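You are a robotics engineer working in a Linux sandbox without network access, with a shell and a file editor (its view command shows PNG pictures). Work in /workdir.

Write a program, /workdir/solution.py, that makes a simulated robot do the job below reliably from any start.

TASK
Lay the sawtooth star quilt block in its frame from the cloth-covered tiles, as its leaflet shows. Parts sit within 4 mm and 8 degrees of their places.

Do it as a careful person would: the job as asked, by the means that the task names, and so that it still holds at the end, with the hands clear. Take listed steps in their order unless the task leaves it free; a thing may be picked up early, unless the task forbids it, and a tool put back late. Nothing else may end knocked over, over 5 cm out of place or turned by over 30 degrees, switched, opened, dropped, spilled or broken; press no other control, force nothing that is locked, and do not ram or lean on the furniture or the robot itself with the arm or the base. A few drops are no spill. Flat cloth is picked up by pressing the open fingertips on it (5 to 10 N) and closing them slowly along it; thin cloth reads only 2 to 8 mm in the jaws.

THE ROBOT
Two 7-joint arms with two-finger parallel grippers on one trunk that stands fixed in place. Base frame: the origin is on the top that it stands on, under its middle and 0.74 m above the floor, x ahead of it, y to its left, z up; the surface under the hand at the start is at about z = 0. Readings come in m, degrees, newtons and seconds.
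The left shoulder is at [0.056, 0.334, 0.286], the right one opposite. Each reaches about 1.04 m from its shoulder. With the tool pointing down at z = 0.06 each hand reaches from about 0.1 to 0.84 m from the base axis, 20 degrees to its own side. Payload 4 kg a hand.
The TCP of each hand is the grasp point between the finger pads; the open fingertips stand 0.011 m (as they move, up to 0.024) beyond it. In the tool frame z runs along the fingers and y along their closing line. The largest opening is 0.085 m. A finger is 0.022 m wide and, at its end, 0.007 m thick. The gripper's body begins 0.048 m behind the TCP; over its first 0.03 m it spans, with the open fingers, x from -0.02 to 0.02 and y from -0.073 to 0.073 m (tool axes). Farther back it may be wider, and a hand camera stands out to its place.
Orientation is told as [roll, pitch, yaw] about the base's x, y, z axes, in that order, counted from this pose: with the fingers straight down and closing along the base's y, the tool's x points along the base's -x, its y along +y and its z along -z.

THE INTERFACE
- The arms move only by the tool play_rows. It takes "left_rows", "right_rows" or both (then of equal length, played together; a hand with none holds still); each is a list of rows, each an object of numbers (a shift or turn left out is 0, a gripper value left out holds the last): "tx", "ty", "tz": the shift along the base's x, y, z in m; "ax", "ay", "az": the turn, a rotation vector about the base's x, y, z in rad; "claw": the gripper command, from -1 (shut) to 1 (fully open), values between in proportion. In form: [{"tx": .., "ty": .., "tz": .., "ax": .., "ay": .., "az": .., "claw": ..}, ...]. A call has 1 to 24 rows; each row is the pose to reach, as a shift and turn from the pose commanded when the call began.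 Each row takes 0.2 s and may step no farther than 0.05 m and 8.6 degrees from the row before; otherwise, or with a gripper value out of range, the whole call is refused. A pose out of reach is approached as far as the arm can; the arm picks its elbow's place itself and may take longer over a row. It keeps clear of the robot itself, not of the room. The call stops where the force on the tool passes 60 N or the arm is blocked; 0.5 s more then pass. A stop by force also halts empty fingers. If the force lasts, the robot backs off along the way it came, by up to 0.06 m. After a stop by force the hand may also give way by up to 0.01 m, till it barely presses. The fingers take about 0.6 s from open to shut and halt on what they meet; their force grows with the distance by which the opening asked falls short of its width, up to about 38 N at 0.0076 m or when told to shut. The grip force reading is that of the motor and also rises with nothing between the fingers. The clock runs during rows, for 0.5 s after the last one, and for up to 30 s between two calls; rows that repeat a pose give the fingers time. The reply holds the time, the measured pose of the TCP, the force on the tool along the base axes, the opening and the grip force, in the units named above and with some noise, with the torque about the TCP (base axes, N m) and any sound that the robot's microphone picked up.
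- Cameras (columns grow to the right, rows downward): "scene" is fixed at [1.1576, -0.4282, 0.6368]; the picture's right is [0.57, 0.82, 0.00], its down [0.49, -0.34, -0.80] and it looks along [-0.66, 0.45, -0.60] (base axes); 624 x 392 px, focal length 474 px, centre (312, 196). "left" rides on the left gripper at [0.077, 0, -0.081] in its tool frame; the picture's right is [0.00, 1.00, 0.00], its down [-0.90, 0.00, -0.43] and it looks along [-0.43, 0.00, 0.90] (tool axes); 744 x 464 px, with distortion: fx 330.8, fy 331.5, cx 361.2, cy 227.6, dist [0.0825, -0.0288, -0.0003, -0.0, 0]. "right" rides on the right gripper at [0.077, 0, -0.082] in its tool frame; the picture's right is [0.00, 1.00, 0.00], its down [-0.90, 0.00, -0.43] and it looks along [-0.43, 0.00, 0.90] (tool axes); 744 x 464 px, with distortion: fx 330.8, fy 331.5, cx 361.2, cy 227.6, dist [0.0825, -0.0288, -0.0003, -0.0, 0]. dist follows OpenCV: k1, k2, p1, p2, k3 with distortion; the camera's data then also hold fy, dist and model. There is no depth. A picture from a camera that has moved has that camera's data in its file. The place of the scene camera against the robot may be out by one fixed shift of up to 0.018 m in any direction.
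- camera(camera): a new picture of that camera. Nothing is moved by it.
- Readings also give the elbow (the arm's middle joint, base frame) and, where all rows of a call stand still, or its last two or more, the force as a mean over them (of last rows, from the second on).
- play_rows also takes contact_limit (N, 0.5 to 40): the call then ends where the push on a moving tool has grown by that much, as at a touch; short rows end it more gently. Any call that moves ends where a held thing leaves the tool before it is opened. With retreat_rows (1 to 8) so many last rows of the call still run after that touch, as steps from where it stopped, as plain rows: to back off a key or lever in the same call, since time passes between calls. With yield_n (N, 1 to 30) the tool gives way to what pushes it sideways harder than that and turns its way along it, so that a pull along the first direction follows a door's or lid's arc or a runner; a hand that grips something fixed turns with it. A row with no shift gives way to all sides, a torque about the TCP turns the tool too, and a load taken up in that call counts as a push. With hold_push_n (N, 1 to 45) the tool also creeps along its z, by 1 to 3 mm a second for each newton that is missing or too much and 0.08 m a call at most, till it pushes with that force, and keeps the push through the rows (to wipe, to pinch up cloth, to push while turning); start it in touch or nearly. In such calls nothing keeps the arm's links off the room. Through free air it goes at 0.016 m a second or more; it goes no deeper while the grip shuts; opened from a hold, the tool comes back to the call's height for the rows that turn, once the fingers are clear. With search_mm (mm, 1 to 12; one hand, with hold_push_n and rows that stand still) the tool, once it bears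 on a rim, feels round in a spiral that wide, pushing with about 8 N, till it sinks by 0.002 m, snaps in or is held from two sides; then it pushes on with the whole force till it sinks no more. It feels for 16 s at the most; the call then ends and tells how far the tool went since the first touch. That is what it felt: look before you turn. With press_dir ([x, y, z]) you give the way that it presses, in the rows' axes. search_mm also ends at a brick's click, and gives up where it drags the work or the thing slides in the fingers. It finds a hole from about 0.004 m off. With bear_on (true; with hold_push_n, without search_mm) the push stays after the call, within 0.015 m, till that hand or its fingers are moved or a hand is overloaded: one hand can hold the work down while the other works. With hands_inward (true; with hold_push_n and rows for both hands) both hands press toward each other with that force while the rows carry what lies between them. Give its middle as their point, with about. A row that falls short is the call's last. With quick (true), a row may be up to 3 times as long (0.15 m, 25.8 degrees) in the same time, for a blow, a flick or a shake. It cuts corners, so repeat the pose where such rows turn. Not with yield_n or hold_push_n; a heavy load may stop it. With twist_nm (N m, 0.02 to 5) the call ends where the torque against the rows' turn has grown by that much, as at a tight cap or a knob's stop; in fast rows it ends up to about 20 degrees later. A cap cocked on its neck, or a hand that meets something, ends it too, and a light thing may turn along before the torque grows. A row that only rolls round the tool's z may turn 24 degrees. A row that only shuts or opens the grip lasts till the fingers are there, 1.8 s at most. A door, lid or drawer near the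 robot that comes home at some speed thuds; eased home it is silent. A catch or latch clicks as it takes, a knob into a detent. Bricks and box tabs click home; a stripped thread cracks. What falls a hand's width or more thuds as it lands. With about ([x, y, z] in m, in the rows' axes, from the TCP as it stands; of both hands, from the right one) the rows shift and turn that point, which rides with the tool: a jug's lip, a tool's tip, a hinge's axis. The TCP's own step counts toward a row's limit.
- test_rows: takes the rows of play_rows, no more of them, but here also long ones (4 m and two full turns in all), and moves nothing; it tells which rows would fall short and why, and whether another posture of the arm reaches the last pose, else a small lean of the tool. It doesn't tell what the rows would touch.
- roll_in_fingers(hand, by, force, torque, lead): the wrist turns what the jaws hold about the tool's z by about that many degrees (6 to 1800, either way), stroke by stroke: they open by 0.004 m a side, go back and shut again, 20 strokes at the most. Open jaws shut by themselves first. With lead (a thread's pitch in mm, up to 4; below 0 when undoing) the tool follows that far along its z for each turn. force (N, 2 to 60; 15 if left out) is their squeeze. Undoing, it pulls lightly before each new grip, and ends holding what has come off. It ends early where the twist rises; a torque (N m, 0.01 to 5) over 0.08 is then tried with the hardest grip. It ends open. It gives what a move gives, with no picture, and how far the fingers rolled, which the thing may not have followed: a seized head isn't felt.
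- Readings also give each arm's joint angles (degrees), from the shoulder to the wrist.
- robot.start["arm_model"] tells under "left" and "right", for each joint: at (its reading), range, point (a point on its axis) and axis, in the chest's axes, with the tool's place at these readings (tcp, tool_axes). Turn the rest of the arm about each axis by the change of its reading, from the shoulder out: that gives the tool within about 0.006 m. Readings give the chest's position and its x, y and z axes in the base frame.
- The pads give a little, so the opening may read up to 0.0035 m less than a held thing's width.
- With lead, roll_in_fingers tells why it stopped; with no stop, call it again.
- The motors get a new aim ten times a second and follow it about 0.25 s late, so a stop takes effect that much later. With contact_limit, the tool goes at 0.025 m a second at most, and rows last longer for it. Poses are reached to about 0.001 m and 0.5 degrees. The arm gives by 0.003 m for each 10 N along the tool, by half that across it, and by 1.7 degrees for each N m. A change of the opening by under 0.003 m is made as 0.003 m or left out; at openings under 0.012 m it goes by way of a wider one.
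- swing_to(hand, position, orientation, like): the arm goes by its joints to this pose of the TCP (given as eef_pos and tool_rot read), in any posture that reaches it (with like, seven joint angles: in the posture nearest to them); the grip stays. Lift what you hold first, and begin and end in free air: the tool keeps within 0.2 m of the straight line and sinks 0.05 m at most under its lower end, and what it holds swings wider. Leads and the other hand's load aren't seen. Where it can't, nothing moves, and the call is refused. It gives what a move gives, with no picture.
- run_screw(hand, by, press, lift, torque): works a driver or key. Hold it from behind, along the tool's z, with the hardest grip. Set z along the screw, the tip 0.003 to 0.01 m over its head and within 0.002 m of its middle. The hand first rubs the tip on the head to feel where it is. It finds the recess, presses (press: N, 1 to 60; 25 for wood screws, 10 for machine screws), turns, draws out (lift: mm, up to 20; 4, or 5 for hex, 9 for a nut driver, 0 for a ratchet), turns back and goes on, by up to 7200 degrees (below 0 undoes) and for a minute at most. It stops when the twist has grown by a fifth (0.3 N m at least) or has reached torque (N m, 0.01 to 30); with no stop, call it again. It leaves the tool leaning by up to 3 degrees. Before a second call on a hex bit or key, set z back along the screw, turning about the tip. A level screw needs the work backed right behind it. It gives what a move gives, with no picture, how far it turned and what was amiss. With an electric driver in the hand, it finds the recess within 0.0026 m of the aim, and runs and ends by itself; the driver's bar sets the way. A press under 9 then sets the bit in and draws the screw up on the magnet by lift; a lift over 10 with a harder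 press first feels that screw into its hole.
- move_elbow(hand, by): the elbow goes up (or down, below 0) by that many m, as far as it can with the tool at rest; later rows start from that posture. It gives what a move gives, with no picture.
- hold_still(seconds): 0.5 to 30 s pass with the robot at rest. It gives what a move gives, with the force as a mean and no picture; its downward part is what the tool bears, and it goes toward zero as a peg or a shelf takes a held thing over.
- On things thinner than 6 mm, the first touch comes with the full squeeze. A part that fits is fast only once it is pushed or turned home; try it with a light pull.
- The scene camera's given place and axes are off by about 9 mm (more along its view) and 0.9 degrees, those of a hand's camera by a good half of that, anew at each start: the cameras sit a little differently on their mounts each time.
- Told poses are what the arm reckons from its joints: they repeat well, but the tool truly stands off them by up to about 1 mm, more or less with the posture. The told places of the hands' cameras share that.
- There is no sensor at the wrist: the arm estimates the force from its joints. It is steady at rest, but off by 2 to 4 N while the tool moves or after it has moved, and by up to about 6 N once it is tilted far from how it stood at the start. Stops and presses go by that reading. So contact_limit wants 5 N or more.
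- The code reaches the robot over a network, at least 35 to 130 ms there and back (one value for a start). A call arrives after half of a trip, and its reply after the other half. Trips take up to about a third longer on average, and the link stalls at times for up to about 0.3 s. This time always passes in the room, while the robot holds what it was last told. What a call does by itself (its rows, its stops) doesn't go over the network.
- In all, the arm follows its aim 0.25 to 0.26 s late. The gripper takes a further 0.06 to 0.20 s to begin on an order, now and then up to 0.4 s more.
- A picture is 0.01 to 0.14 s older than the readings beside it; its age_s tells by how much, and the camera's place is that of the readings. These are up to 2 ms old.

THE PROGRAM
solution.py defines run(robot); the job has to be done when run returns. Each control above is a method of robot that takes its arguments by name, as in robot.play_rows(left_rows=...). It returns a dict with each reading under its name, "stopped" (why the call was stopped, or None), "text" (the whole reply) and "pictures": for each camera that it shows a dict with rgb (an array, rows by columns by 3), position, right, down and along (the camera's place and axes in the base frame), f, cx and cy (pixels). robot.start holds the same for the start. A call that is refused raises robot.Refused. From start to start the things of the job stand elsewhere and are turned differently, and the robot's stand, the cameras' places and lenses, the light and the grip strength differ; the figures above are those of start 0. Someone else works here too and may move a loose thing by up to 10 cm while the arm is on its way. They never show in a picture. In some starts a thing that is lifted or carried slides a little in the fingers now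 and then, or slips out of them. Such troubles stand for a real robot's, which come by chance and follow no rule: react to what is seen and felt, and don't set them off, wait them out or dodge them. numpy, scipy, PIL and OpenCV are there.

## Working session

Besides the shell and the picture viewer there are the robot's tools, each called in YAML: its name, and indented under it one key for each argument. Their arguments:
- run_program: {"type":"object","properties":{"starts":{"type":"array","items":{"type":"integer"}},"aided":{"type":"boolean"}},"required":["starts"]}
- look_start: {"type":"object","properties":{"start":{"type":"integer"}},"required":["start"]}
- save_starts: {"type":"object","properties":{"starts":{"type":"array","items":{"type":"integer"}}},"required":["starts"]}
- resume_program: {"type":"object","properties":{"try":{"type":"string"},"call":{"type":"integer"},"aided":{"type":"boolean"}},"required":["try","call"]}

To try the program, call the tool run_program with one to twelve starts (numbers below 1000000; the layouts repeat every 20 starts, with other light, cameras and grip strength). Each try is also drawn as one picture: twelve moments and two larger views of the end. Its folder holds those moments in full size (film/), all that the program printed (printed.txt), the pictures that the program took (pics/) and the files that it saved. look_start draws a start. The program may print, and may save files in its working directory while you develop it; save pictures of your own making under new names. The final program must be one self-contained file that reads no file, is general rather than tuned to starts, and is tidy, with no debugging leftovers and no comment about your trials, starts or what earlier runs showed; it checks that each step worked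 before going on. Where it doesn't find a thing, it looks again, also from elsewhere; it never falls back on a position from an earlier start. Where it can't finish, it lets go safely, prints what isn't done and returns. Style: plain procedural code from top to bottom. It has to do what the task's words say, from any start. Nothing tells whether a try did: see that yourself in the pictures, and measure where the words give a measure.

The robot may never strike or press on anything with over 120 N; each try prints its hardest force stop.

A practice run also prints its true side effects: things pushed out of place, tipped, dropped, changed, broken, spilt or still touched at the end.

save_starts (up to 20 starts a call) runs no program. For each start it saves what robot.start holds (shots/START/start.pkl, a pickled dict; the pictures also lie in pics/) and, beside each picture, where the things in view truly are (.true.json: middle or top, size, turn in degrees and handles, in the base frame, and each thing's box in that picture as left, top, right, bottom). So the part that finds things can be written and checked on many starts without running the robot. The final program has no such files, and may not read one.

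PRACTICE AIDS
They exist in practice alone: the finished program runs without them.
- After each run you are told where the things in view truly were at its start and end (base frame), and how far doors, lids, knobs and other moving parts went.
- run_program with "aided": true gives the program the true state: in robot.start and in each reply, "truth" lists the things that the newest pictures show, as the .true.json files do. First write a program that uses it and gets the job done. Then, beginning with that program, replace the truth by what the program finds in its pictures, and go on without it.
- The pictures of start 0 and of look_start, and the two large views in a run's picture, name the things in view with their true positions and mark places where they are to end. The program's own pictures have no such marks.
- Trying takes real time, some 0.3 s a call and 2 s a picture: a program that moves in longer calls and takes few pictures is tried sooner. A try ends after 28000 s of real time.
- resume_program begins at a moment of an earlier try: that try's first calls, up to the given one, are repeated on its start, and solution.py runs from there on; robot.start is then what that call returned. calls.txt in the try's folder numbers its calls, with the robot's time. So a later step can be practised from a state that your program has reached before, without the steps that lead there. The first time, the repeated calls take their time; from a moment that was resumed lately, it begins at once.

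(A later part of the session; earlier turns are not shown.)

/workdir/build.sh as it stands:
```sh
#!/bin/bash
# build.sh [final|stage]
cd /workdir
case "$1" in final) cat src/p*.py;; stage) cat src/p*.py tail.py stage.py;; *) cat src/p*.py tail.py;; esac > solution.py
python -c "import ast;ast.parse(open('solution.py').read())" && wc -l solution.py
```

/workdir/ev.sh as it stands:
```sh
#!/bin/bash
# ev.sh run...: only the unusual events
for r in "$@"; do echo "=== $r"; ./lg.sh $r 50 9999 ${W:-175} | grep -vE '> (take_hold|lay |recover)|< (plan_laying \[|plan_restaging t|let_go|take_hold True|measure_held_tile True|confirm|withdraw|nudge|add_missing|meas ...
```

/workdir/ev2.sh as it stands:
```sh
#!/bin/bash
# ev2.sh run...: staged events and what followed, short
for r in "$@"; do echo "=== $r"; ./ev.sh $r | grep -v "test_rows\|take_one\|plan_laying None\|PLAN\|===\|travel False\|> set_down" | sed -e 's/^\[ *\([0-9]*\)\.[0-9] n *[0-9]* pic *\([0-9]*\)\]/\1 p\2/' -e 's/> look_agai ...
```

View /workdir/v/a.png

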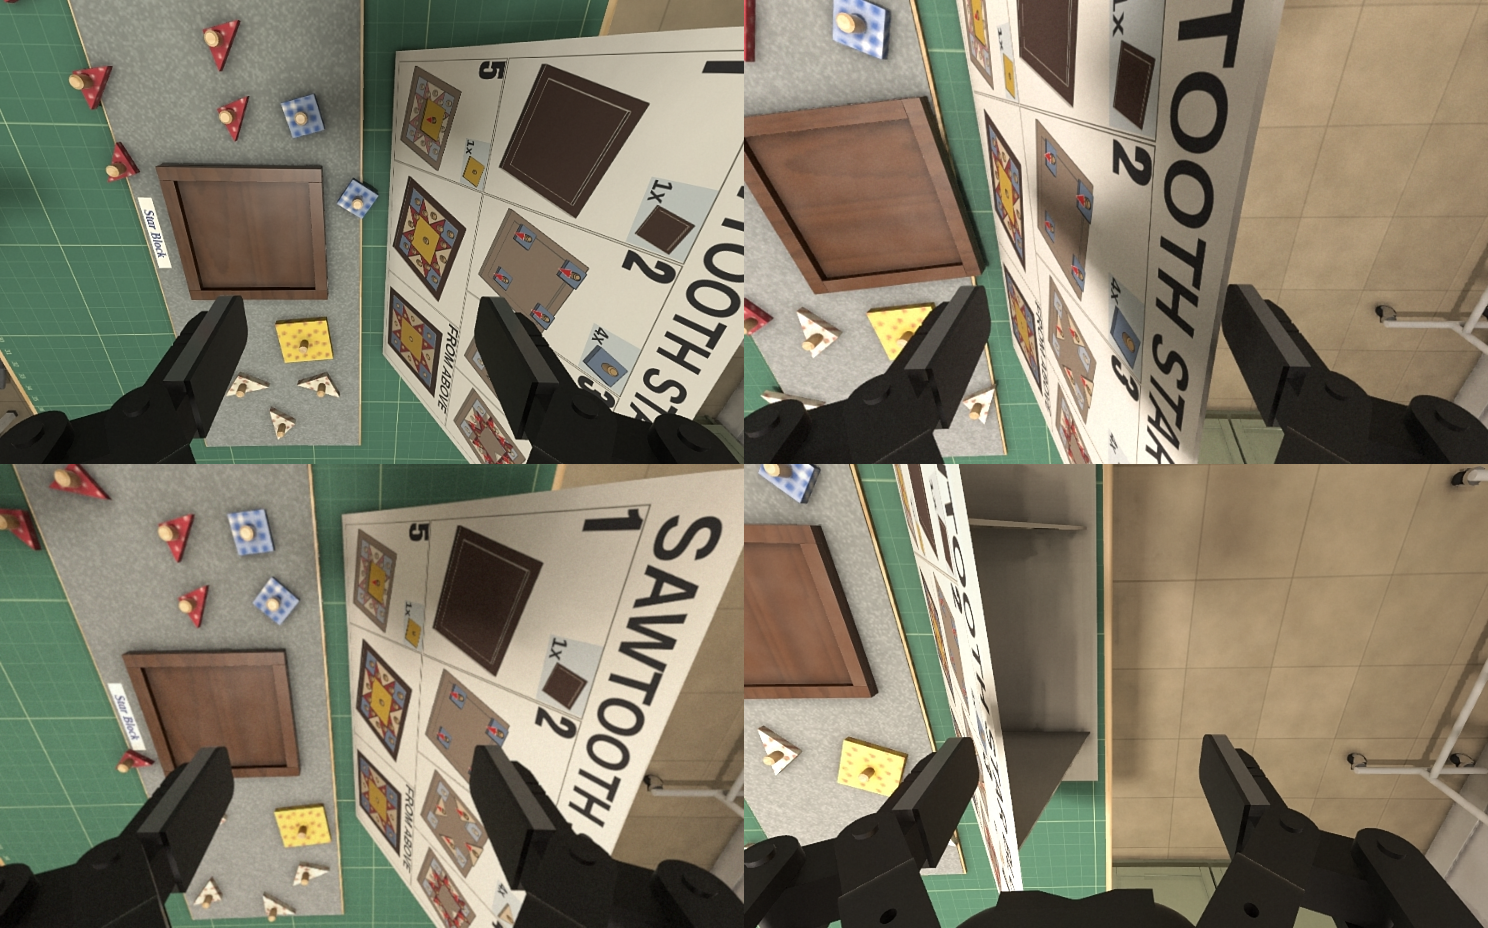

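run_program:
  starts: [300,302,305,307,309,310,311,312,314,316,318,319]

```text
start 300: the program ran to its end; ended at 553 s after 390 calls; force stops 0; side effects: none; picture: runs/019_start300/film.png
truly, at the start (base frame, m): block frame middle [0.54, 0.035, 0.016], turned 0.0 degrees; large square tile middle [0.715, 0.09, 0.021], turned 6.0 degrees; small square tile middle [0.265, 0.119, 0.021], turned 36.0 degrees; large triangle tile middle [0.715, -0.012, 0.021], turned -6.0 degrees; small triangle tile middle [0.081, 0.178, 0.017], turned 177.0 degrees; small triangle tile middle [0.226, -0.135, 0.013], turned 27.0 degrees; small square tile middle [0.179, 0.187, 0.018], turned -22.0 degrees; large triangle tile middle [0.861, -0.043, 0.021], turned -126.0 degrees; small triangle tile middle [0.261, 0.041, 0.021], turned 7.0 degrees; small triangle tile middle [0.472, -0.093, 0.021], turned -12.0 degrees; small square tile middle [0.326, 0.131, 0.021], turned -11.0 degrees; large triangle tile middle [0.882, 0.059, 0.021], turned 161.0 degrees; small triangle tile middle [0.329, 0.042, 0.021], turned 14.0 degrees; small triangle tile middle [0.379, -0.112, 0.019], turned 146.0 degrees; small square tile middle [0.409, 0.136, 0.021], turned 148.0 degrees; large triangle tile middle [0.85, 0.125, 0.021], turned -3.0 degrees
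truly, at the end (base frame, m): block frame middle [0.542, 0.035, 0.016], turned 0.0 degrees; large square tile middle [0.542, 0.034, 0.028], turned 90.0 degrees; small square tile middle [0.484, -0.023, 0.028], turned 0.0 degrees; large triangle tile middle [0.542, -0.023, 0.028], turned 0.0 degrees; small triangle tile middle [0.562, -0.024, 0.028], turned -180.0 degrees; small triangle tile middle [0.561, 0.093, 0.028], turned 90.0 degrees; small square tile middle [0.599, 0.093, 0.028], turned -90.0 degrees; large triangle tile middle [0.542, 0.093, 0.028], turned -180.0 degrees; small triangle tile middle [0.484, 0.015, 0.028], turned 90.0 degrees; small triangle tile middle [0.522, 0.093, 0.028], turned 0.0 degrees; small square tile middle [0.6, -0.023, 0.028], turned -90.0 degrees; large triangle tile middle [0.484, 0.035, 0.028], turned -90.0 degrees; small triangle tile middle [0.6, 0.015, 0.028], turned 0.0 degrees; small triangle tile middle [0.522, -0.023, 0.028], turned -90.0 degrees; small square tile middle [0.484, 0.093, 0.028], turned -180.0 degrees; large triangle tile middle [0.6, 0.036, 0.028], turned 90.0 degrees

start 302: the program ran to its end; ended at 513 s after 337 calls; force stops 0; side effects: none; picture: runs/019_start302/film.png
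truly, at the start (base frame, m): block frame middle [0.551, 0.075, 0.016], turned 101.0 degrees; large square tile middle [0.715, 0.09, 0.021], turned 6.0 degrees; small square tile middle [0.103, 0.007, 0.019], turned -80.0 degrees; large triangle tile middle [0.811, 0.053, 0.021], turned 28.0 degrees; small triangle tile middle [0.084, 0.167, 0.0], turned 71.0 degrees; small triangle tile middle [0.165, -0.073, 0.021], turned -61.0 degrees; small square tile middle [0.308, 0.169, 0.021], turned 14.0 degrees; large triangle tile middle [0.864, -0.06, 0.021], turned 78.0 degrees; small triangle tile middle [0.245, 0.099, 0.021], turned -122.0 degrees; small triangle tile middle [0.288, -0.271, 0.013], turned -132.0 degrees; small square tile middle [0.323, 0.11, 0.021], turned 6.0 degrees; large triangle tile middle [0.794, 0.142, 0.021], turned -98.0 degrees; small triangle tile middle [0.329, 0.042, 0.021], turned 14.0 degrees; small triangle tile middle [0.312, -0.131, 0.012], turned -144.0 degrees; small square tile middle [0.392, 0.11, 0.021], turned 15.0 degrees; large triangle tile middle [0.879, 0.143, 0.021], turned 60.0 degrees
truly, at the end (base frame, m): block frame middle [0.551, 0.076, 0.016], turned 101.0 degrees; large square tile middle [0.551, 0.075, 0.028], turned 101.0 degrees; small square tile middle [0.597, 0.144, 0.028], turned -169.0 degrees; large triangle tile middle [0.563, 0.02, 0.028], turned 11.0 degrees; small triangle tile middle [0.582, 0.023, 0.028], turned -169.0 degrees; small triangle tile middle [0.559, 0.136, 0.028], turned 101.0 degrees; small square tile middle [0.619, 0.03, 0.028], turned 11.0 degrees; large triangle tile middle [0.608, 0.087, 0.028], turned 101.0 degrees; small triangle tile middle [0.491, 0.085, 0.028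], turned -170.0 degrees; small triangle tile middle [0.604, 0.107, 0.028], turned -79.0 degrees; small square tile middle [0.505, 0.009, 0.028], turned 11.0 degrees; large triangle tile middle [0.54, 0.133, 0.028], turned -169.0 degrees; small triangle tile middle [0.612, 0.068, 0.028], turned 11.0 degrees; small triangle tile middle [0.544, 0.016, 0.028], turned -79.0 degrees; small square tile middle [0.483, 0.122, 0.028], turned 11.0 degrees; large triangle tile middle [0.494, 0.065, 0.028], turned -79.0 degrees

start 305: the program ran to its end; ended at 504 s after 349 calls; force stops 0; side effects: none; picture: runs/019_start305/film.png
truly, at the start (base frame, m): block frame middle [0.564, 0.046, 0.016], turned 0.0 degrees; large square tile middle [0.718, 0.119, 0.021], turned 167.0 degrees; small square tile middle [0.199, 0.191, 0.018], turned -73.0 degrees; large triangle tile middle [0.924, 0.051, 0.021], turned 157.0 degrees; small triangle tile middle [0.266, 0.148, 0.021], turned -68.0 degrees; small triangle tile middle [0.341, -0.105, 0.022], turned 37.0 degrees; small square tile middle [0.103, 0.131, 0.019], turned 6.0 degrees; large triangle tile middle [0.824, -0.119, 0.019], turned 91.0 degrees; small triangle tile middle [0.18, 0.068, 0.021], turned 108.0 degrees; small triangle tile middle [0.262, -0.131, 0.017], turned 137.0 degrees; small square tile middle [0.335, 0.115, 0.021], turned -149.0 degrees; large triangle tile middle [0.809, 0.024, 0.021], turned 164.0 degrees; small triangle tile middle [0.329, 0.042, 0.021], turned 14.0 degrees; small triangle tile middle [0.425, -0.183, 0.013], turned -30.0 degrees; small square tile middle [0.431, 0.164, 0.021], turned -166.0 degrees; large triangle tile middle [0.854, 0.195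, 0.016], turned 46.0 degrees
truly, at the end (base frame, m): block frame middle [0.564, 0.046, 0.016], turned 0.0 degrees; large square tile middle [0.564, 0.046, 0.028], turned 91.0 degrees; small square tile middle [0.622, -0.011, 0.028], turned -180.0 degrees; large triangle tile middle [0.564, -0.012, 0.028], turned 1.0 degrees; small triangle tile middle [0.545, -0.011, 0.028], turned -89.0 degrees; small triangle tile middle [0.584, -0.011, 0.028], turned -179.0 degrees; small square tile middle [0.621, 0.104, 0.028], turned -179.0 degrees; large triangle tile middle [0.622, 0.047, 0.028], turned 90.0 degrees; small triangle tile middle [0.584, 0.104, 0.028], turned 90.0 degrees; small triangle tile middle [0.506, 0.066, 0.028], turned -179.0 degrees; small square tile middle [0.507, -0.012, 0.028], turned -180.0 degrees; large triangle tile middle [0.507, 0.046, 0.028], turned -90.0 degrees; small triangle tile middle [0.507, 0.026, 0.028], turned 91.0 degrees; small triangle tile middle [0.622, 0.027, 0.028], turned 0.0 degrees; small square tile middle [0.506, 0.104, 0.028], turned -179.0 degrees; large triangle tile middle [0.564, 0.104, 0.028], turned -180.0 degrees
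Setback: the tile slipped out of the fingers

start 307: the program ran to its end; ended at 449 s after 318 calls; force stops 0; side effects: none; picture: runs/019_start307/film.png
truly, at the start (base frame, m): block frame middle [0.54, 0.035, 0.016], turned 0.0 degrees; large square tile middle [0.699, 0.116, 0.021], turned 140.0 degrees; small square tile middle [0.267, 0.191, 0.017], turned -85.0 degrees; large triangle tile middle [0.733, -0.015, 0.021], turned -25.0 degrees; small triangle tile middle [0.154, 0.159, 0.021], turned -169.0 degrees; small triangle tile middle [0.359, -0.135, 0.013], turned -101.0 degrees; small square tile middle [0.103, 0.012, 0.02], turned 139.0 degrees; large triangle tile middle [0.871, -0.069, 0.021], turned 79.0 degrees; small triangle tile middle [0.209, 0.016, 0.021], turned 161.0 degrees; small triangle tile middle [0.248, -0.087, 0.021], turned -10.0 degrees; small square tile middle [0.323, 0.11, 0.021], turned 6.0 degrees; large triangle tile middle [0.94, 0.028, 0.021], turned -142.0 degrees; small triangle tile middle [0.468, 0.166, 0.021], turned -12.0 degrees; small triangle tile middle [0.33, -0.031, 0.021], turned 4.0 degrees; small square tile middle [0.379, 0.158, 0.021], turned -167.0 degrees; large triangle tile middle [0.841, 0.135, 0.021], turned -158.0 degrees
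truly, at the end (base frame, m): block frame middle [0.54, 0.035, 0.016], turned 0.0 degrees; large square tile middle [0.541, 0.036, 0.028], turned 180.0 degrees; small square tile middle [0.598, -0.022, 0.028], turned -180.0 degrees; large triangle tile middle [0.541, -0.023, 0.028], turned 0.0 degrees; small triangle tile middle [0.482, 0.056, 0.028], turned 180.0 degrees; small triangle tile middle [0.561, -0.023, 0.028], turned -180.0 degrees; small square tile middle [0.598, 0.093, 0.028], turned 0.0 degrees; large triangle tile middle [0.54, 0.093, 0.028], turned 180.0 degrees; small triangle tile middle [0.482, 0.016, 0.028], turned 90.0 degrees; small triangle tile middle [0.561, 0.094, 0.028], turned 90.0 degrees; small square tile middle [0.483, -0.022, 0.028], turned 0.0 degrees; large triangle tile middle [0.598, 0.035, 0.028], turned 90.0 degrees; small triangle tile middle [0.52, 0.094, 0.028], turned 0.0 degrees; small triangle tile middle [0.598, 0.015, 0.028], turned 0.0 degrees; small square tile middle [0.483, 0.093, 0.028], turned -180.0 degrees; large triangle tile middle [0.483, 0.035, 0.028], turned -90.0 degrees

start 309: the program ran to its end; ended at 421 s after 294 calls; force stops 0; side effects: none; picture: runs/019_start309/film.png
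truly, at the start (base frame, m): block frame middle [0.54, 0.035, 0.016], turned 0.0 degrees; large square tile middle [0.714, 0.126, 0.021], turned -60.0 degrees; small square tile middle [0.193, 0.149, 0.021], turned 86.0 degrees; large triangle tile middle [0.762, -0.005, 0.021], turned -69.0 degrees; small triangle tile middle [0.105, 0.027, 0.021], turned 109.0 degrees; small triangle tile middle [0.128, -0.06, 0.021], turned 66.0 degrees; small square tile middle [0.281, 0.171, 0.021], turned 86.0 degrees; large triangle tile middle [0.871, -0.157, 0.013], turned -166.0 degrees; small triangle tile middle [0.193, 0.085, 0.021], turned -60.0 degrees; small triangle tile middle [0.425, -0.116, 0.019], turned -63.0 degrees; small square tile middle [0.323, 0.11, 0.021], turned 6.0 degrees; large triangle tile middle [0.899, 0.029, 0.021], turned -28.0 degrees; small triangle tile middle [0.329, 0.042, 0.021], turned 14.0 degrees; small triangle tile middle [0.505, -0.099, 0.021], turned -144.0 degrees; small square tile middle [0.394, 0.154, 0.021], turned -47.0 degrees; large triangle tile middle [0.837, 0.136, 0.021], turned -137.0 degrees
truly, at the end (base frame, m): block frame middle [0.541, 0.035, 0.016], turned 0.0 degrees; large square tile middle [0.541, 0.036, 0.028], turned 0.0 degrees; small square tile middle [0.599, 0.093, 0.028], turned 90.0 degrees; large triangle tile middle [0.54, -0.022, 0.028], turned 0.0 degrees; small triangle tile middle [0.483, 0.016, 0.028], turned 90.0 degrees; small triangle tile middle [0.56, 0.094, 0.028], turned 90.0 degrees; small square tile middle [0.599, -0.022, 0.028], turned 90.0 degrees; large triangle tile middle [0.598, 0.036, 0.028], turned 90.0 degrees; small triangle tile middle [0.599, 0.056, 0.028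], turned -90.0 degrees; small triangle tile middle [0.522, -0.022, 0.028], turned -90.0 degrees; small square tile middle [0.483, -0.022, 0.028], turned 0.0 degrees; large triangle tile middle [0.483, 0.036, 0.028], turned -90.0 degrees; small triangle tile middle [0.599, 0.015, 0.028], turned -1.0 degrees; small triangle tile middle [0.561, -0.022, 0.028], turned -180.0 degrees; small square tile middle [0.484, 0.093, 0.028], turned -90.0 degrees; large triangle tile middle [0.541, 0.093, 0.028], turned 180.0 degrees

start 310: the program ran to its end; ended at 455 s after 324 calls; force stops 0; side effects: none; picture: runs/019_start310/film.png
truly, at the start (base frame, m): block frame middle [0.54, 0.035, 0.016], turned 0.0 degrees; large square tile middle [0.704, 0.085, 0.021], turned -89.0 degrees; small square tile middle [0.105, -0.006, 0.02], turned 26.0 degrees; large triangle tile middle [0.715, -0.012, 0.021], turned -6.0 degrees; small triangle tile middle [0.115, 0.071, 0.021], turned -131.0 degrees; small triangle tile middle [0.149, -0.129, 0.013], turned -99.0 degrees; small square tile middle [0.134, 0.141, 0.021], turned 115.0 degrees; large triangle tile middle [0.901, -0.101, 0.021], turned -72.0 degrees; small triangle tile middle [0.206, 0.167, 0.021], turned 146.0 degrees; small triangle tile middle [0.334, -0.106, 0.013], turned 45.0 degrees; small square tile middle [0.323, 0.11, 0.021], turned 6.0 degrees; large triangle tile middle [0.82, 0.007, 0.021], turned 28.0 degrees; small triangle tile middle [0.329, 0.042, 0.021], turned 14.0 degrees; small triangle tile middle [0.205, -0.132, 0.012], turned -154.0 degrees; small square tile middle [0.617, 0.174, 0.021], turned -14.0 degrees; large triangle tile middle [0.938, 0.055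, 0.021], turned -76.0 degrees
truly, at the end (base frame, m): block frame middle [0.54, 0.035, 0.016], turned 0.0 degrees; large square tile middle [0.541, 0.035, 0.028], turned 0.0 degrees; small square tile middle [0.598, -0.023, 0.028], turned -90.0 degrees; large triangle tile middle [0.54, -0.023, 0.028], turned 0.0 degrees; small triangle tile middle [0.561, -0.022, 0.028], turned 180.0 degrees; small triangle tile middle [0.521, -0.023, 0.028], turned -90.0 degrees; small square tile middle [0.483, -0.022, 0.028], turned 90.0 degrees; large triangle tile middle [0.598, 0.035, 0.028], turned 90.0 degrees; small triangle tile middle [0.483, 0.055, 0.028], turned 179.0 degrees; small triangle tile middle [0.484, 0.016, 0.028], turned 89.0 degrees; small square tile middle [0.482, 0.093, 0.028], turned 0.0 degrees; large triangle tile middle [0.54, 0.093, 0.028], turned 179.0 degrees; small triangle tile middle [0.598, 0.016, 0.028], turned 0.0 degrees; small triangle tile middle [0.598, 0.056, 0.028], turned -90.0 degrees; small square tile middle [0.598, 0.093, 0.028], turned 0.0 degrees; large triangle tile middle [0.482, 0.035, 0.028], turned -90.0 degrees

start 311: the program ran to its end; ended at 438 s after 305 calls; force stops 0; side effects: none; picture: runs/019_start311/film.png
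truly, at the start (base frame, m): block frame middle [0.49, 0.035, 0.016], turned 0.0 degrees; large square tile middle [0.665, 0.089, 0.021], turned 6.0 degrees; small square tile middle [0.045, 0.083, 0.018], turned -147.0 degrees; large triangle tile middle [0.88, 0.059, 0.021], turned 69.0 degrees; small triangle tile middle [0.138, -0.018, 0.021], turned -174.0 degrees; small triangle tile middle [0.261, -0.048, 0.021], turned 178.0 degrees; small square tile middle [0.1, 0.154, 0.021], turned -99.0 degrees; large triangle tile middle [0.807, -0.07, 0.021], turned 66.0 degrees; small triangle tile middle [0.165, 0.11, 0.021], turned 125.0 degrees; small triangle tile middle [0.373, -0.211, 0.013], turned -76.0 degrees; small square tile middle [0.334, 0.105, 0.021], turned -99.0 degrees; large triangle tile middle [0.79, 0.033, 0.021], turned 2.0 degrees; small triangle tile middle [0.363, 0.032, 0.021], turned -93.0 degrees; small triangle tile middle [0.126, -0.117, 0.021], turned 122.0 degrees; small square tile middle [0.269, 0.047, 0.021], turned -24.0 degrees; large triangle tile middle [0.855, 0.147, 0.021], turned -17.0 degrees
truly, at the end (base frame, m): block frame middle [0.49, 0.035, 0.016], turned 0.0 degrees; large square tile middle [0.49, 0.035, 0.028], turned 90.0 degrees; small square tile middle [0.548, 0.093, 0.028], turned -90.0 degrees; large triangle tile middle [0.49, -0.022, 0.028], turned 0.0 degrees; small triangle tile middle [0.432, 0.015, 0.028], turned 90.0 degrees; small triangle tile middle [0.432, 0.055, 0.028], turned 180.0 degrees; small square tile middle [0.547, -0.023, 0.028], turned -91.0 degrees; large triangle tile middle [0.491, 0.093, 0.028], turned 179.0 degrees; small triangle tile middle [0.548, 0.015, 0.028],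 turned -2.0 degrees; small triangle tile middle [0.47, -0.023, 0.028], turned -91.0 degrees; small square tile middle [0.433, 0.093, 0.028], turned -90.0 degrees; large triangle tile middle [0.548, 0.035, 0.028], turned 90.0 degrees; small triangle tile middle [0.548, 0.055, 0.028], turned -91.0 degrees; small triangle tile middle [0.47, 0.094, 0.028], turned 0.0 degrees; small square tile middle [0.432, -0.022, 0.028], turned -90.0 degrees; large triangle tile middle [0.432, 0.036, 0.028], turned -90.0 degrees

start 312: the program ran to its end; ended at 467 s after 329 calls; force stops 0; side effects: none; picture: runs/019_start312/film.png
truly, at the start (base frame, m): block frame middle [0.551, 0.034, 0.016], turned 0.0 degrees; large square tile middle [0.744, 0.127, 0.021], turned -68.0 degrees; small square tile middle [0.14, 0.158, 0.021], turned 127.0 degrees; large triangle tile middle [0.742, -0.01, 0.021], turned -77.0 degrees; small triangle tile middle [0.306, 0.021, 0.021], turned 63.0 degrees; small triangle tile middle [0.371, -0.056, 0.021], turned 171.0 degrees; small square tile middle [0.293, 0.102, 0.021], turned -4.0 degrees; large triangle tile middle [0.807, -0.142, 0.015], turned 114.0 degrees; small triangle tile middle [0.12, 0.078, 0.022], turned -49.0 degrees; small triangle tile middle [0.123, -0.021, 0.021], turned 70.0 degrees; small square tile middle [0.501, 0.17, 0.021], turned -87.0 degrees; large triangle tile middle [0.826, -0.002, 0.021], turned -162.0 degrees; small triangle tile middle [0.348, 0.096, 0.021], turned 106.0 degrees; small triangle tile middle [0.292, -0.136, 0.0], turned 175.0 degrees; small square tile middle [0.336, 0.167, 0.021], turned 176.0 degrees; large triangle tile middle [0.854, 0.187, 0.019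], turned 92.0 degrees
truly, at the end (base frame, m): block frame middle [0.552, 0.035, 0.016], turned 0.0 degrees; large square tile middle [0.552, 0.035, 0.028], turned 0.0 degrees; small square tile middle [0.609, 0.093, 0.028], turned 0.0 degrees; large triangle tile middle [0.552, -0.023, 0.028], turned 0.0 degrees; small triangle tile middle [0.61, 0.015, 0.028], turned 0.0 degrees; small triangle tile middle [0.572, -0.023, 0.028], turned -179.0 degrees; small square tile middle [0.495, -0.023, 0.028], turned 1.0 degrees; large triangle tile middle [0.552, 0.093, 0.028], turned -180.0 degrees; small triangle tile middle [0.61, 0.055, 0.028], turned -89.0 degrees; small triangle tile middle [0.572, 0.093, 0.028], turned 90.0 degrees; small square tile middle [0.494, 0.092, 0.028], turned -90.0 degrees; large triangle tile middle [0.494, 0.035, 0.028], turned -90.0 degrees; small triangle tile middle [0.494, 0.015, 0.028], turned 90.0 degrees; small triangle tile middle [0.533, -0.023, 0.028], turned -90.0 degrees; small square tile middle [0.61, -0.023, 0.028], turned -180.0 degrees; large triangle tile middle [0.61, 0.035, 0.028], turned 90.0 degrees

start 314: the program ran to its end; ended at 441 s after 318 calls; force stops 0; side effects: none; picture: runs/019_start314/film.png
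truly, at the start (base frame, m): block frame middle [0.501, 0.076, 0.016], turned -79.0 degrees; large square tile middle [0.681, 0.086, 0.021], turned 10.0 degrees; small square tile middle [0.07, 0.159, 0.021], turned -69.0 degrees; large triangle tile middle [0.665, -0.012, 0.021], turned -6.0 degrees; small triangle tile middle [0.076, 0.043, 0.021], turned 173.0 degrees; small triangle tile middle [0.233, -0.254, 0.013], turned -148.0 degrees; small square tile middle [0.14, 0.137, 0.021], turned -93.0 degrees; large triangle tile middle [0.825, -0.125, 0.016], turned 115.0 degrees; small triangle tile middle [0.196, 0.198, 0.013], turned 103.0 degrees; small triangle tile middle [0.362, -0.186, 0.013], turned -146.0 degrees; small square tile middle [0.338, 0.173, 0.021], turned -96.0 degrees; large triangle tile middle [0.877, 0.11, 0.021], turned -52.0 degrees; small triangle tile middle [0.279, 0.042, 0.021], turned 14.0 degrees; small triangle tile middle [0.123, -0.033, 0.021], turned 21.0 degrees; small square tile middle [0.268, 0.112, 0.021], turned 14.0 degrees; large triangle tile middle [0.795, 0.086, 0.021], turned 68.0 degrees
truly, at the end (base frame, m): block frame middle [0.501, 0.076, 0.016], turned -79.0 degrees; large square tile middle [0.501, 0.077, 0.028], turned 101.0 degrees; small square tile middle [0.547, 0.144, 0.028], turned -169.0 degrees; large triangle tile middle [0.512, 0.02, 0.028], turned 11.0 degrees; small triangle tile middle [0.44, 0.086, 0.028], turned -169.0 degrees; small triangle tile middle [0.553, 0.108, 0.028], turned -79.0 degrees; small square tile middle [0.568, 0.032, 0.028], turned -79.0 degrees; large triangle tile middle [0.558, 0.088, 0.028], turned 101.0 degrees; small triangle tile middle [0.509, 0.137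, 0.028], turned 101.0 degrees; small triangle tile middle [0.448, 0.045, 0.028], turned 103.0 degrees; small square tile middle [0.434, 0.122, 0.028], turned -79.0 degrees; large triangle tile middle [0.444, 0.066, 0.028], turned -79.0 degrees; small triangle tile middle [0.562, 0.069, 0.028], turned 11.0 degrees; small triangle tile middle [0.493, 0.016, 0.028], turned -79.0 degrees; small square tile middle [0.455, 0.009, 0.028], turned 12.0 degrees; large triangle tile middle [0.489, 0.133, 0.028], turned -169.0 degrees
Setback: the tile slipped out of the fingers

start 316: the program ran to its end; ended at 460 s after 326 calls; force stops 0; side effects: none; picture: runs/019_start316/film.png
truly, at the start (base frame, m): block frame middle [0.54, 0.082, 0.016], turned 90.0 degrees; large square tile middle [0.702, 0.103, 0.021], turned 149.0 degrees; small square tile middle [0.252, 0.039, 0.021], turned -168.0 degrees; large triangle tile middle [0.744, -0.02, 0.021], turned 99.0 degrees; small triangle tile middle [0.18, 0.052, 0.021], turned -163.0 degrees; small triangle tile middle [0.176, -0.118, 0.018], turned -77.0 degrees; small square tile middle [0.251, 0.142, 0.021], turned -178.0 degrees; large triangle tile middle [0.897, -0.11, 0.02], turned -53.0 degrees; small triangle tile middle [0.118, 0.143, 0.021], turned 152.0 degrees; small triangle tile middle [0.444, -0.054, 0.021], turned -129.0 degrees; small square tile middle [0.323, 0.11, 0.021], turned 6.0 degrees; large triangle tile middle [0.941, 0.066, 0.021], turned -50.0 degrees; small triangle tile middle [0.404, 0.104, 0.021], turned 69.0 degrees; small triangle tile middle [0.261, -0.146, 0.013], turned -73.0 degrees; small square tile middle [0.372, 0.167, 0.021], turned 21.0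 degrees; large triangle tile middle [0.83, 0.157, 0.021], turned 77.0 degrees
truly, at the end (base frame, m): block frame middle [0.54, 0.082, 0.016], turned 90.0 degrees; large square tile middle [0.54, 0.083, 0.028], turned 90.0 degrees; small square tile middle [0.597, 0.024, 0.028], turned -91.0 degrees; large triangle tile middle [0.598, 0.082, 0.028], turned 89.0 degrees; small triangle tile middle [0.56, 0.024, 0.028], turned 179.0 degrees; small triangle tile middle [0.559, 0.14, 0.028], turned 89.0 degrees; small square tile middle [0.598, 0.139, 0.028], turned 89.0 degrees; large triangle tile middle [0.483, 0.084, 0.028], turned -90.0 degrees; small triangle tile middle [0.598, 0.102, 0.028], turned -91.0 degrees; small triangle tile middle [0.52, 0.024, 0.028], turned -91.0 degrees; small square tile middle [0.482, 0.025, 0.028], turned 0.0 degrees; large triangle tile middle [0.54, 0.14, 0.028], turned 180.0 degrees; small triangle tile middle [0.482, 0.063, 0.028], turned 89.0 degrees; small triangle tile middle [0.521, 0.14, 0.028], turned 0.0 degrees; small square tile middle [0.483, 0.141, 0.028], turned 0.0 degrees; large triangle tile middle [0.539, 0.025, 0.028], turned 0.0 degrees
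Setback: the fingers did not shut on the tile as they should

start 318: the program ran to its end; ended at 497 s after 332 calls; force stops 0; side effects: none; picture: runs/019_start318/film.png
truly, at the start (base frame, m): block frame middle [0.533, 0.032, 0.016], turned -1.0 degrees; large square tile middle [0.721, 0.105, 0.021], turned 120.0 degrees; small square tile middle [0.12, 0.156, 0.021], turned -28.0 degrees; large triangle tile middle [0.796, -0.02, 0.021], turned -136.0 degrees; small triangle tile middle [0.223, 0.169, 0.021], turned -100.0 degrees; small triangle tile middle [0.115, -0.047, 0.021], turned -99.0 degrees; small square tile middle [0.171, -0.019, 0.021], turned -171.0 degrees; large triangle tile middle [0.862, -0.115, 0.021], turned -96.0 degrees; small triangle tile middle [0.254, 0.045, 0.021], turned 6.0 degrees; small triangle tile middle [0.283, -0.074, 0.021], turned 132.0 degrees; small square tile middle [0.325, 0.149, 0.021], turned 117.0 degrees; large triangle tile middle [0.854, 0.178, 0.018], turned 68.0 degrees; small triangle tile middle [0.434, 0.194, 0.019], turned -169.0 degrees; small triangle tile middle [0.41, -0.18, 0.013], turned 55.0 degrees; small square tile middle [0.387, 0.11, 0.021], turned 14.0 degrees; large triangle tile middle [0.887, 0.048, 0.021], turned 93.0 degrees
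truly, at the end (base frame, m): block frame middle [0.533, 0.032, 0.016], turned -1.0 degrees; large square tile middle [0.534, 0.032, 0.028], turned 179.0 degrees; small square tile middle [0.593, 0.088, 0.028], turned 179.0 degrees; large triangle tile middle [0.535, 0.09, 0.028], turned 179.0 degrees; small triangle tile middle [0.592, 0.051, 0.028], turned -90.0 degrees; small triangle tile middle [0.515, 0.09, 0.028], turned -1.0 degrees; small square tile middle [0.475, -0.024, 0.028], turned 179.0 degrees; large triangle tile middle [0.476, 0.034, 0.028], turned -91.0 degrees; small triangle tile middle [0.591, 0.011, 0.028], turned -2.0 degrees; small triangle tile middle [0.476, 0.053, 0.028], turned 179.0 degrees; small square tile middle [0.59, -0.027, 0.028], turned 89.0 degrees; large triangle tile middle [0.532, -0.026, 0.028], turned -1.0 degrees; small triangle tile middle [0.552, -0.027, 0.028], turned 179.0 degrees; small triangle tile middle [0.476, 0.014, 0.028], turned 89.0 degrees; small square tile middle [0.477, 0.091, 0.028], turned -1.0 degrees; large triangle tile middle [0.591, 0.031, 0.028], turned 89.0 degrees

start 319: the program ran to its end; ended at 498 s after 367 calls; force stops 0; side effects: none; picture: runs/019_start319/film.png
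truly, at the start (base frame, m): block frame middle [0.547, 0.088, 0.016], turned -83.0 degrees; large square tile middle [0.715, 0.09, 0.021], turned 6.0 degrees; small square tile middle [0.133, 0.134, 0.021], turned 131.0 degrees; large triangle tile middle [0.715, -0.012, 0.021], turned -6.0 degrees; small triangle tile middle [0.094, 0.042, 0.017], turned 175.0 degrees; small triangle tile middle [0.384, -0.166, 0.013], turned -126.0 degrees; small square tile middle [0.213, 0.144, 0.021], turned 167.0 degrees; large triangle tile middle [0.843, -0.094, 0.021], turned -110.0 degrees; small triangle tile middle [0.119, -0.024, 0.021], turned -71.0 degrees; small triangle tile middle [0.208, -0.04, 0.021], turned -22.0 degrees; small square tile middle [0.323, 0.11, 0.021], turned 6.0 degrees; large triangle tile middle [0.943, 0.028, 0.021], turned -33.0 degrees; small triangle tile middle [0.329, 0.042, 0.021], turned 14.0 degrees; small triangle tile middle [0.591, -0.093, 0.021], turned -36.0 degrees; small square tile middle [0.392, 0.132, 0.021], turned 159.0 degrees; large triangle tile middle [0.842, 0.15, 0.021], turned 162.0 degrees
truly, at the end (base frame, m): block frame middle [0.548, 0.089, 0.016], turned -83.0 degrees; large square tile middle [0.548, 0.089, 0.028], turned 97.0 degrees; small square tile middle [0.598, 0.152, 0.028], turned 7.0 degrees; large triangle tile middle [0.556, 0.031, 0.028], turned 7.0 degrees; small triangle tile middle [0.608, 0.075, 0.028], turned 7.0 degrees; small triangle tile middle [0.489, 0.102, 0.028], turned -173.0 degrees; small square tile middle [0.613, 0.038, 0.028], turned 97.0 degrees; large triangle tile middle [0.541, 0.146, 0.028], turned -173.0 degrees; small triangle tile middle [0.603, 0.115,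 0.028], turned -83.0 degrees; small triangle tile middle [0.561, 0.149, 0.028], turned 97.0 degrees; small square tile middle [0.498, 0.025, 0.028], turned 7.0 degrees; large triangle tile middle [0.491, 0.082, 0.028], turned -83.0 degrees; small triangle tile middle [0.493, 0.062, 0.028], turned 96.0 degrees; small triangle tile middle [0.536, 0.029, 0.028], turned -83.0 degrees; small square tile middle [0.484, 0.139, 0.028], turned -173.0 degrees; large triangle tile middle [0.605, 0.095, 0.028], turned 97.0 degrees
Setback: the tile slipped out of the fingers
Setback: the tile slipped out of the fingers
Setback: the tile slipped out of the fingers
```

```bash
cd /workdir; OMP_NUM_THREADS=1 timeout 500 python fin.py $(cd runs; ls -d 019_*) | cut -c1-200; ./ev2.sh 019_start316 019_start319 019_start300 019_start305 019_start314 | cut -c1-500
```

```text
019_start300 own 17 [1.9 0.7 0. ] truth 0 
019_start302 own 17 [1.8 0.8 0. ] truth 0 
019_start305 own 17 [2.2 0.7 0. ] truth 0 
019_start307 own 17 [2.1 0.6 0. ] truth 0 
019_start309 own 17 [2.4 1.1 0. ] truth 0 
019_start310 own 17 [2.3 0.9 0. ] truth 0 
019_start311 own 17 [2.2 1.  0. ] truth 0 
019_start312 own 17 [2.2 0.7 0. ] truth 0 
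019_start314 own 17 [2.  1.4 0. ] truth 0 
019_start316 own 17 [2.1 0.7 0. ] truth 0 
019_start318 own 17 [1.8 1.1 0. ] truth 0 
019_start319 own 17 [2.3 0.5 0. ] truth 0 
=== 019_start316
 | 139 p28 ! take_hold Setback: the fingers did not shut on the tile as they should | 143 p28 look
=== 019_start319

118 p25 SLIP | 123 p25 look
386 p65 SLIP | 392 p65 look
450 p74 SLIP | 455 p74 look
=== 019_start300
 | 250 p42 > inspect red(574,184,12 yaw153 tilt78 q0.75) | 294 p48 > inspect red(491,-180,11 yaw137 tilt89 q0.64) | 454 p72 > inspect red(94,169,12 yaw-1 tilt105 q0.89) | 463 p75 < take_hold False red(94,170,13 yaw-1 tilt107 q0.75)  | 497 p78 look
=== 019_start305

152 p28 SLIP | 157 p28 look | 301 p49 look | 306 p51 < take_hold False red(391,33,8 yaw21 tilt0 q0.00) 
=== 019_start314

334 p55 SLIP | 340 p55 look
```

View /workdir/v/a.png

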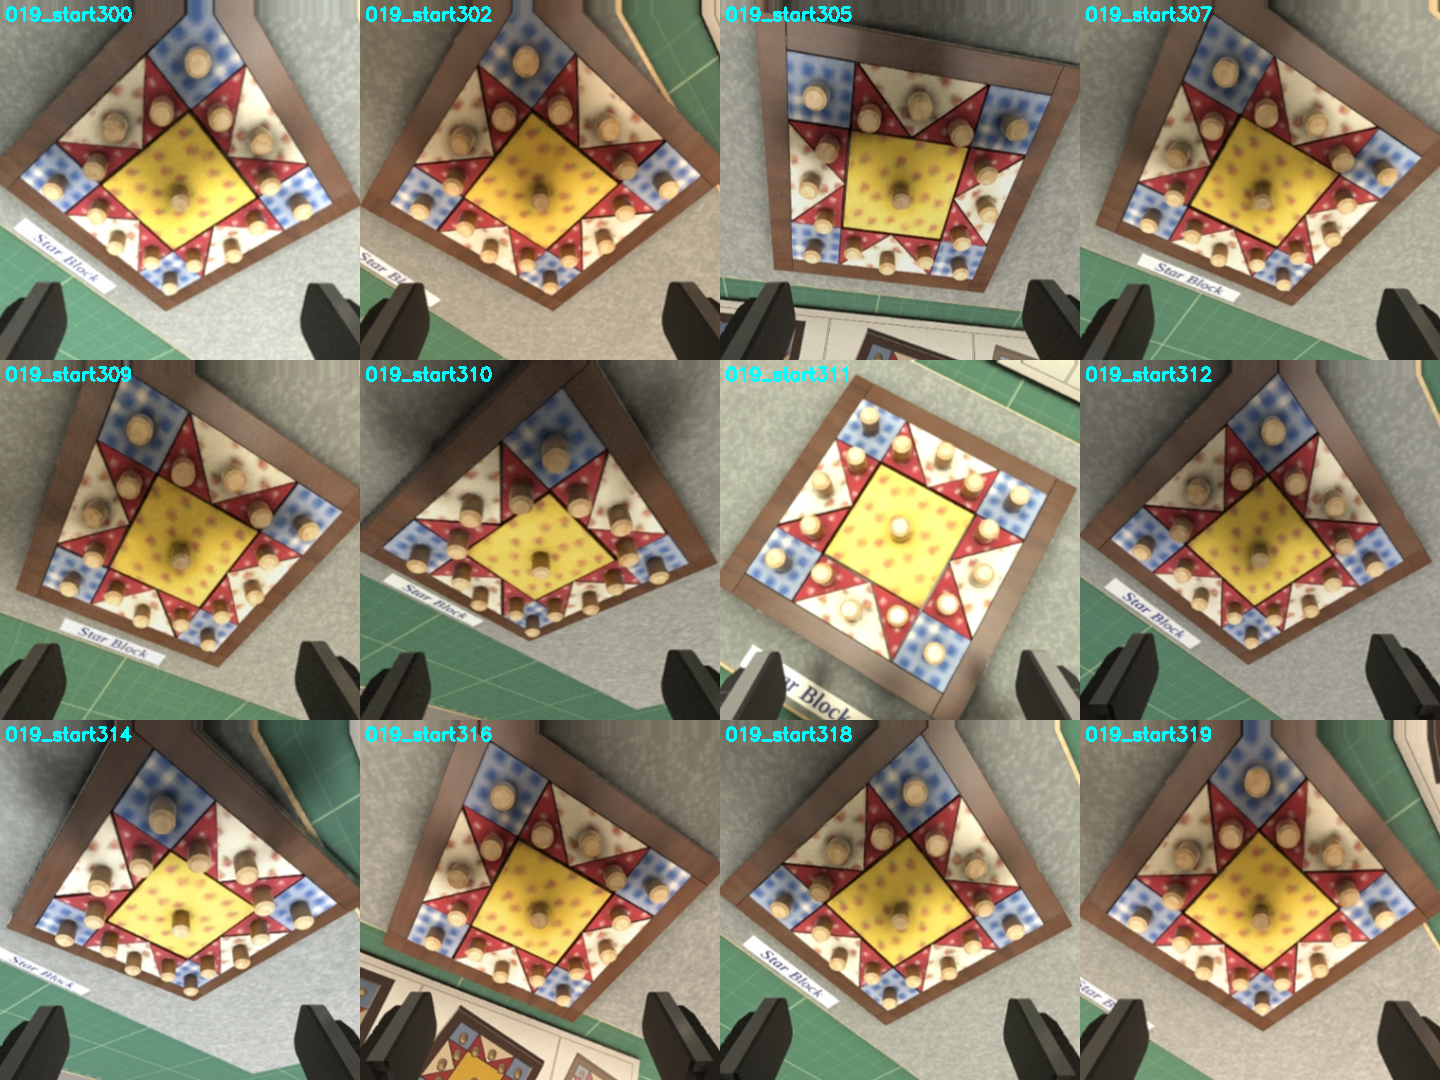

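```bash
cd /workdir && diff -r src src_019 && ./build.sh final && md5sum solution.py && grep -n "print(" solution.py && ls runs | sed 's/.*start//' | sort -n | uniq | tr '\n' ' '
```

```text
1810 solution.py
43562417158dc3a96f1426f674d3f19a  solution.py
1769:        print("The hand could not be taken clear:", setback)
1802:            print("Setback:", setback)
1810:        print(f"Not done. Tiles not in place: {unlaid}." if unlaid else "Not done: the block could not be checked.")
0 1 2 3 4 5 6 7 8 10 11 12 14 18 101 102 103 104 109 113 115 116 117 119 200 201 202 203 204 205 206 207 208 209 210 211 212 213 214 215 216 217 218 219 220 222 232 238 240 242 247 250 251 252 254 258 261 263 264 265 266 268 269 271 273 274 275 276 277 279 281 283 284 285 286 288 289 293 295 297 299 300 302 305 307 309 310 311 312 314 316 318 319 
```

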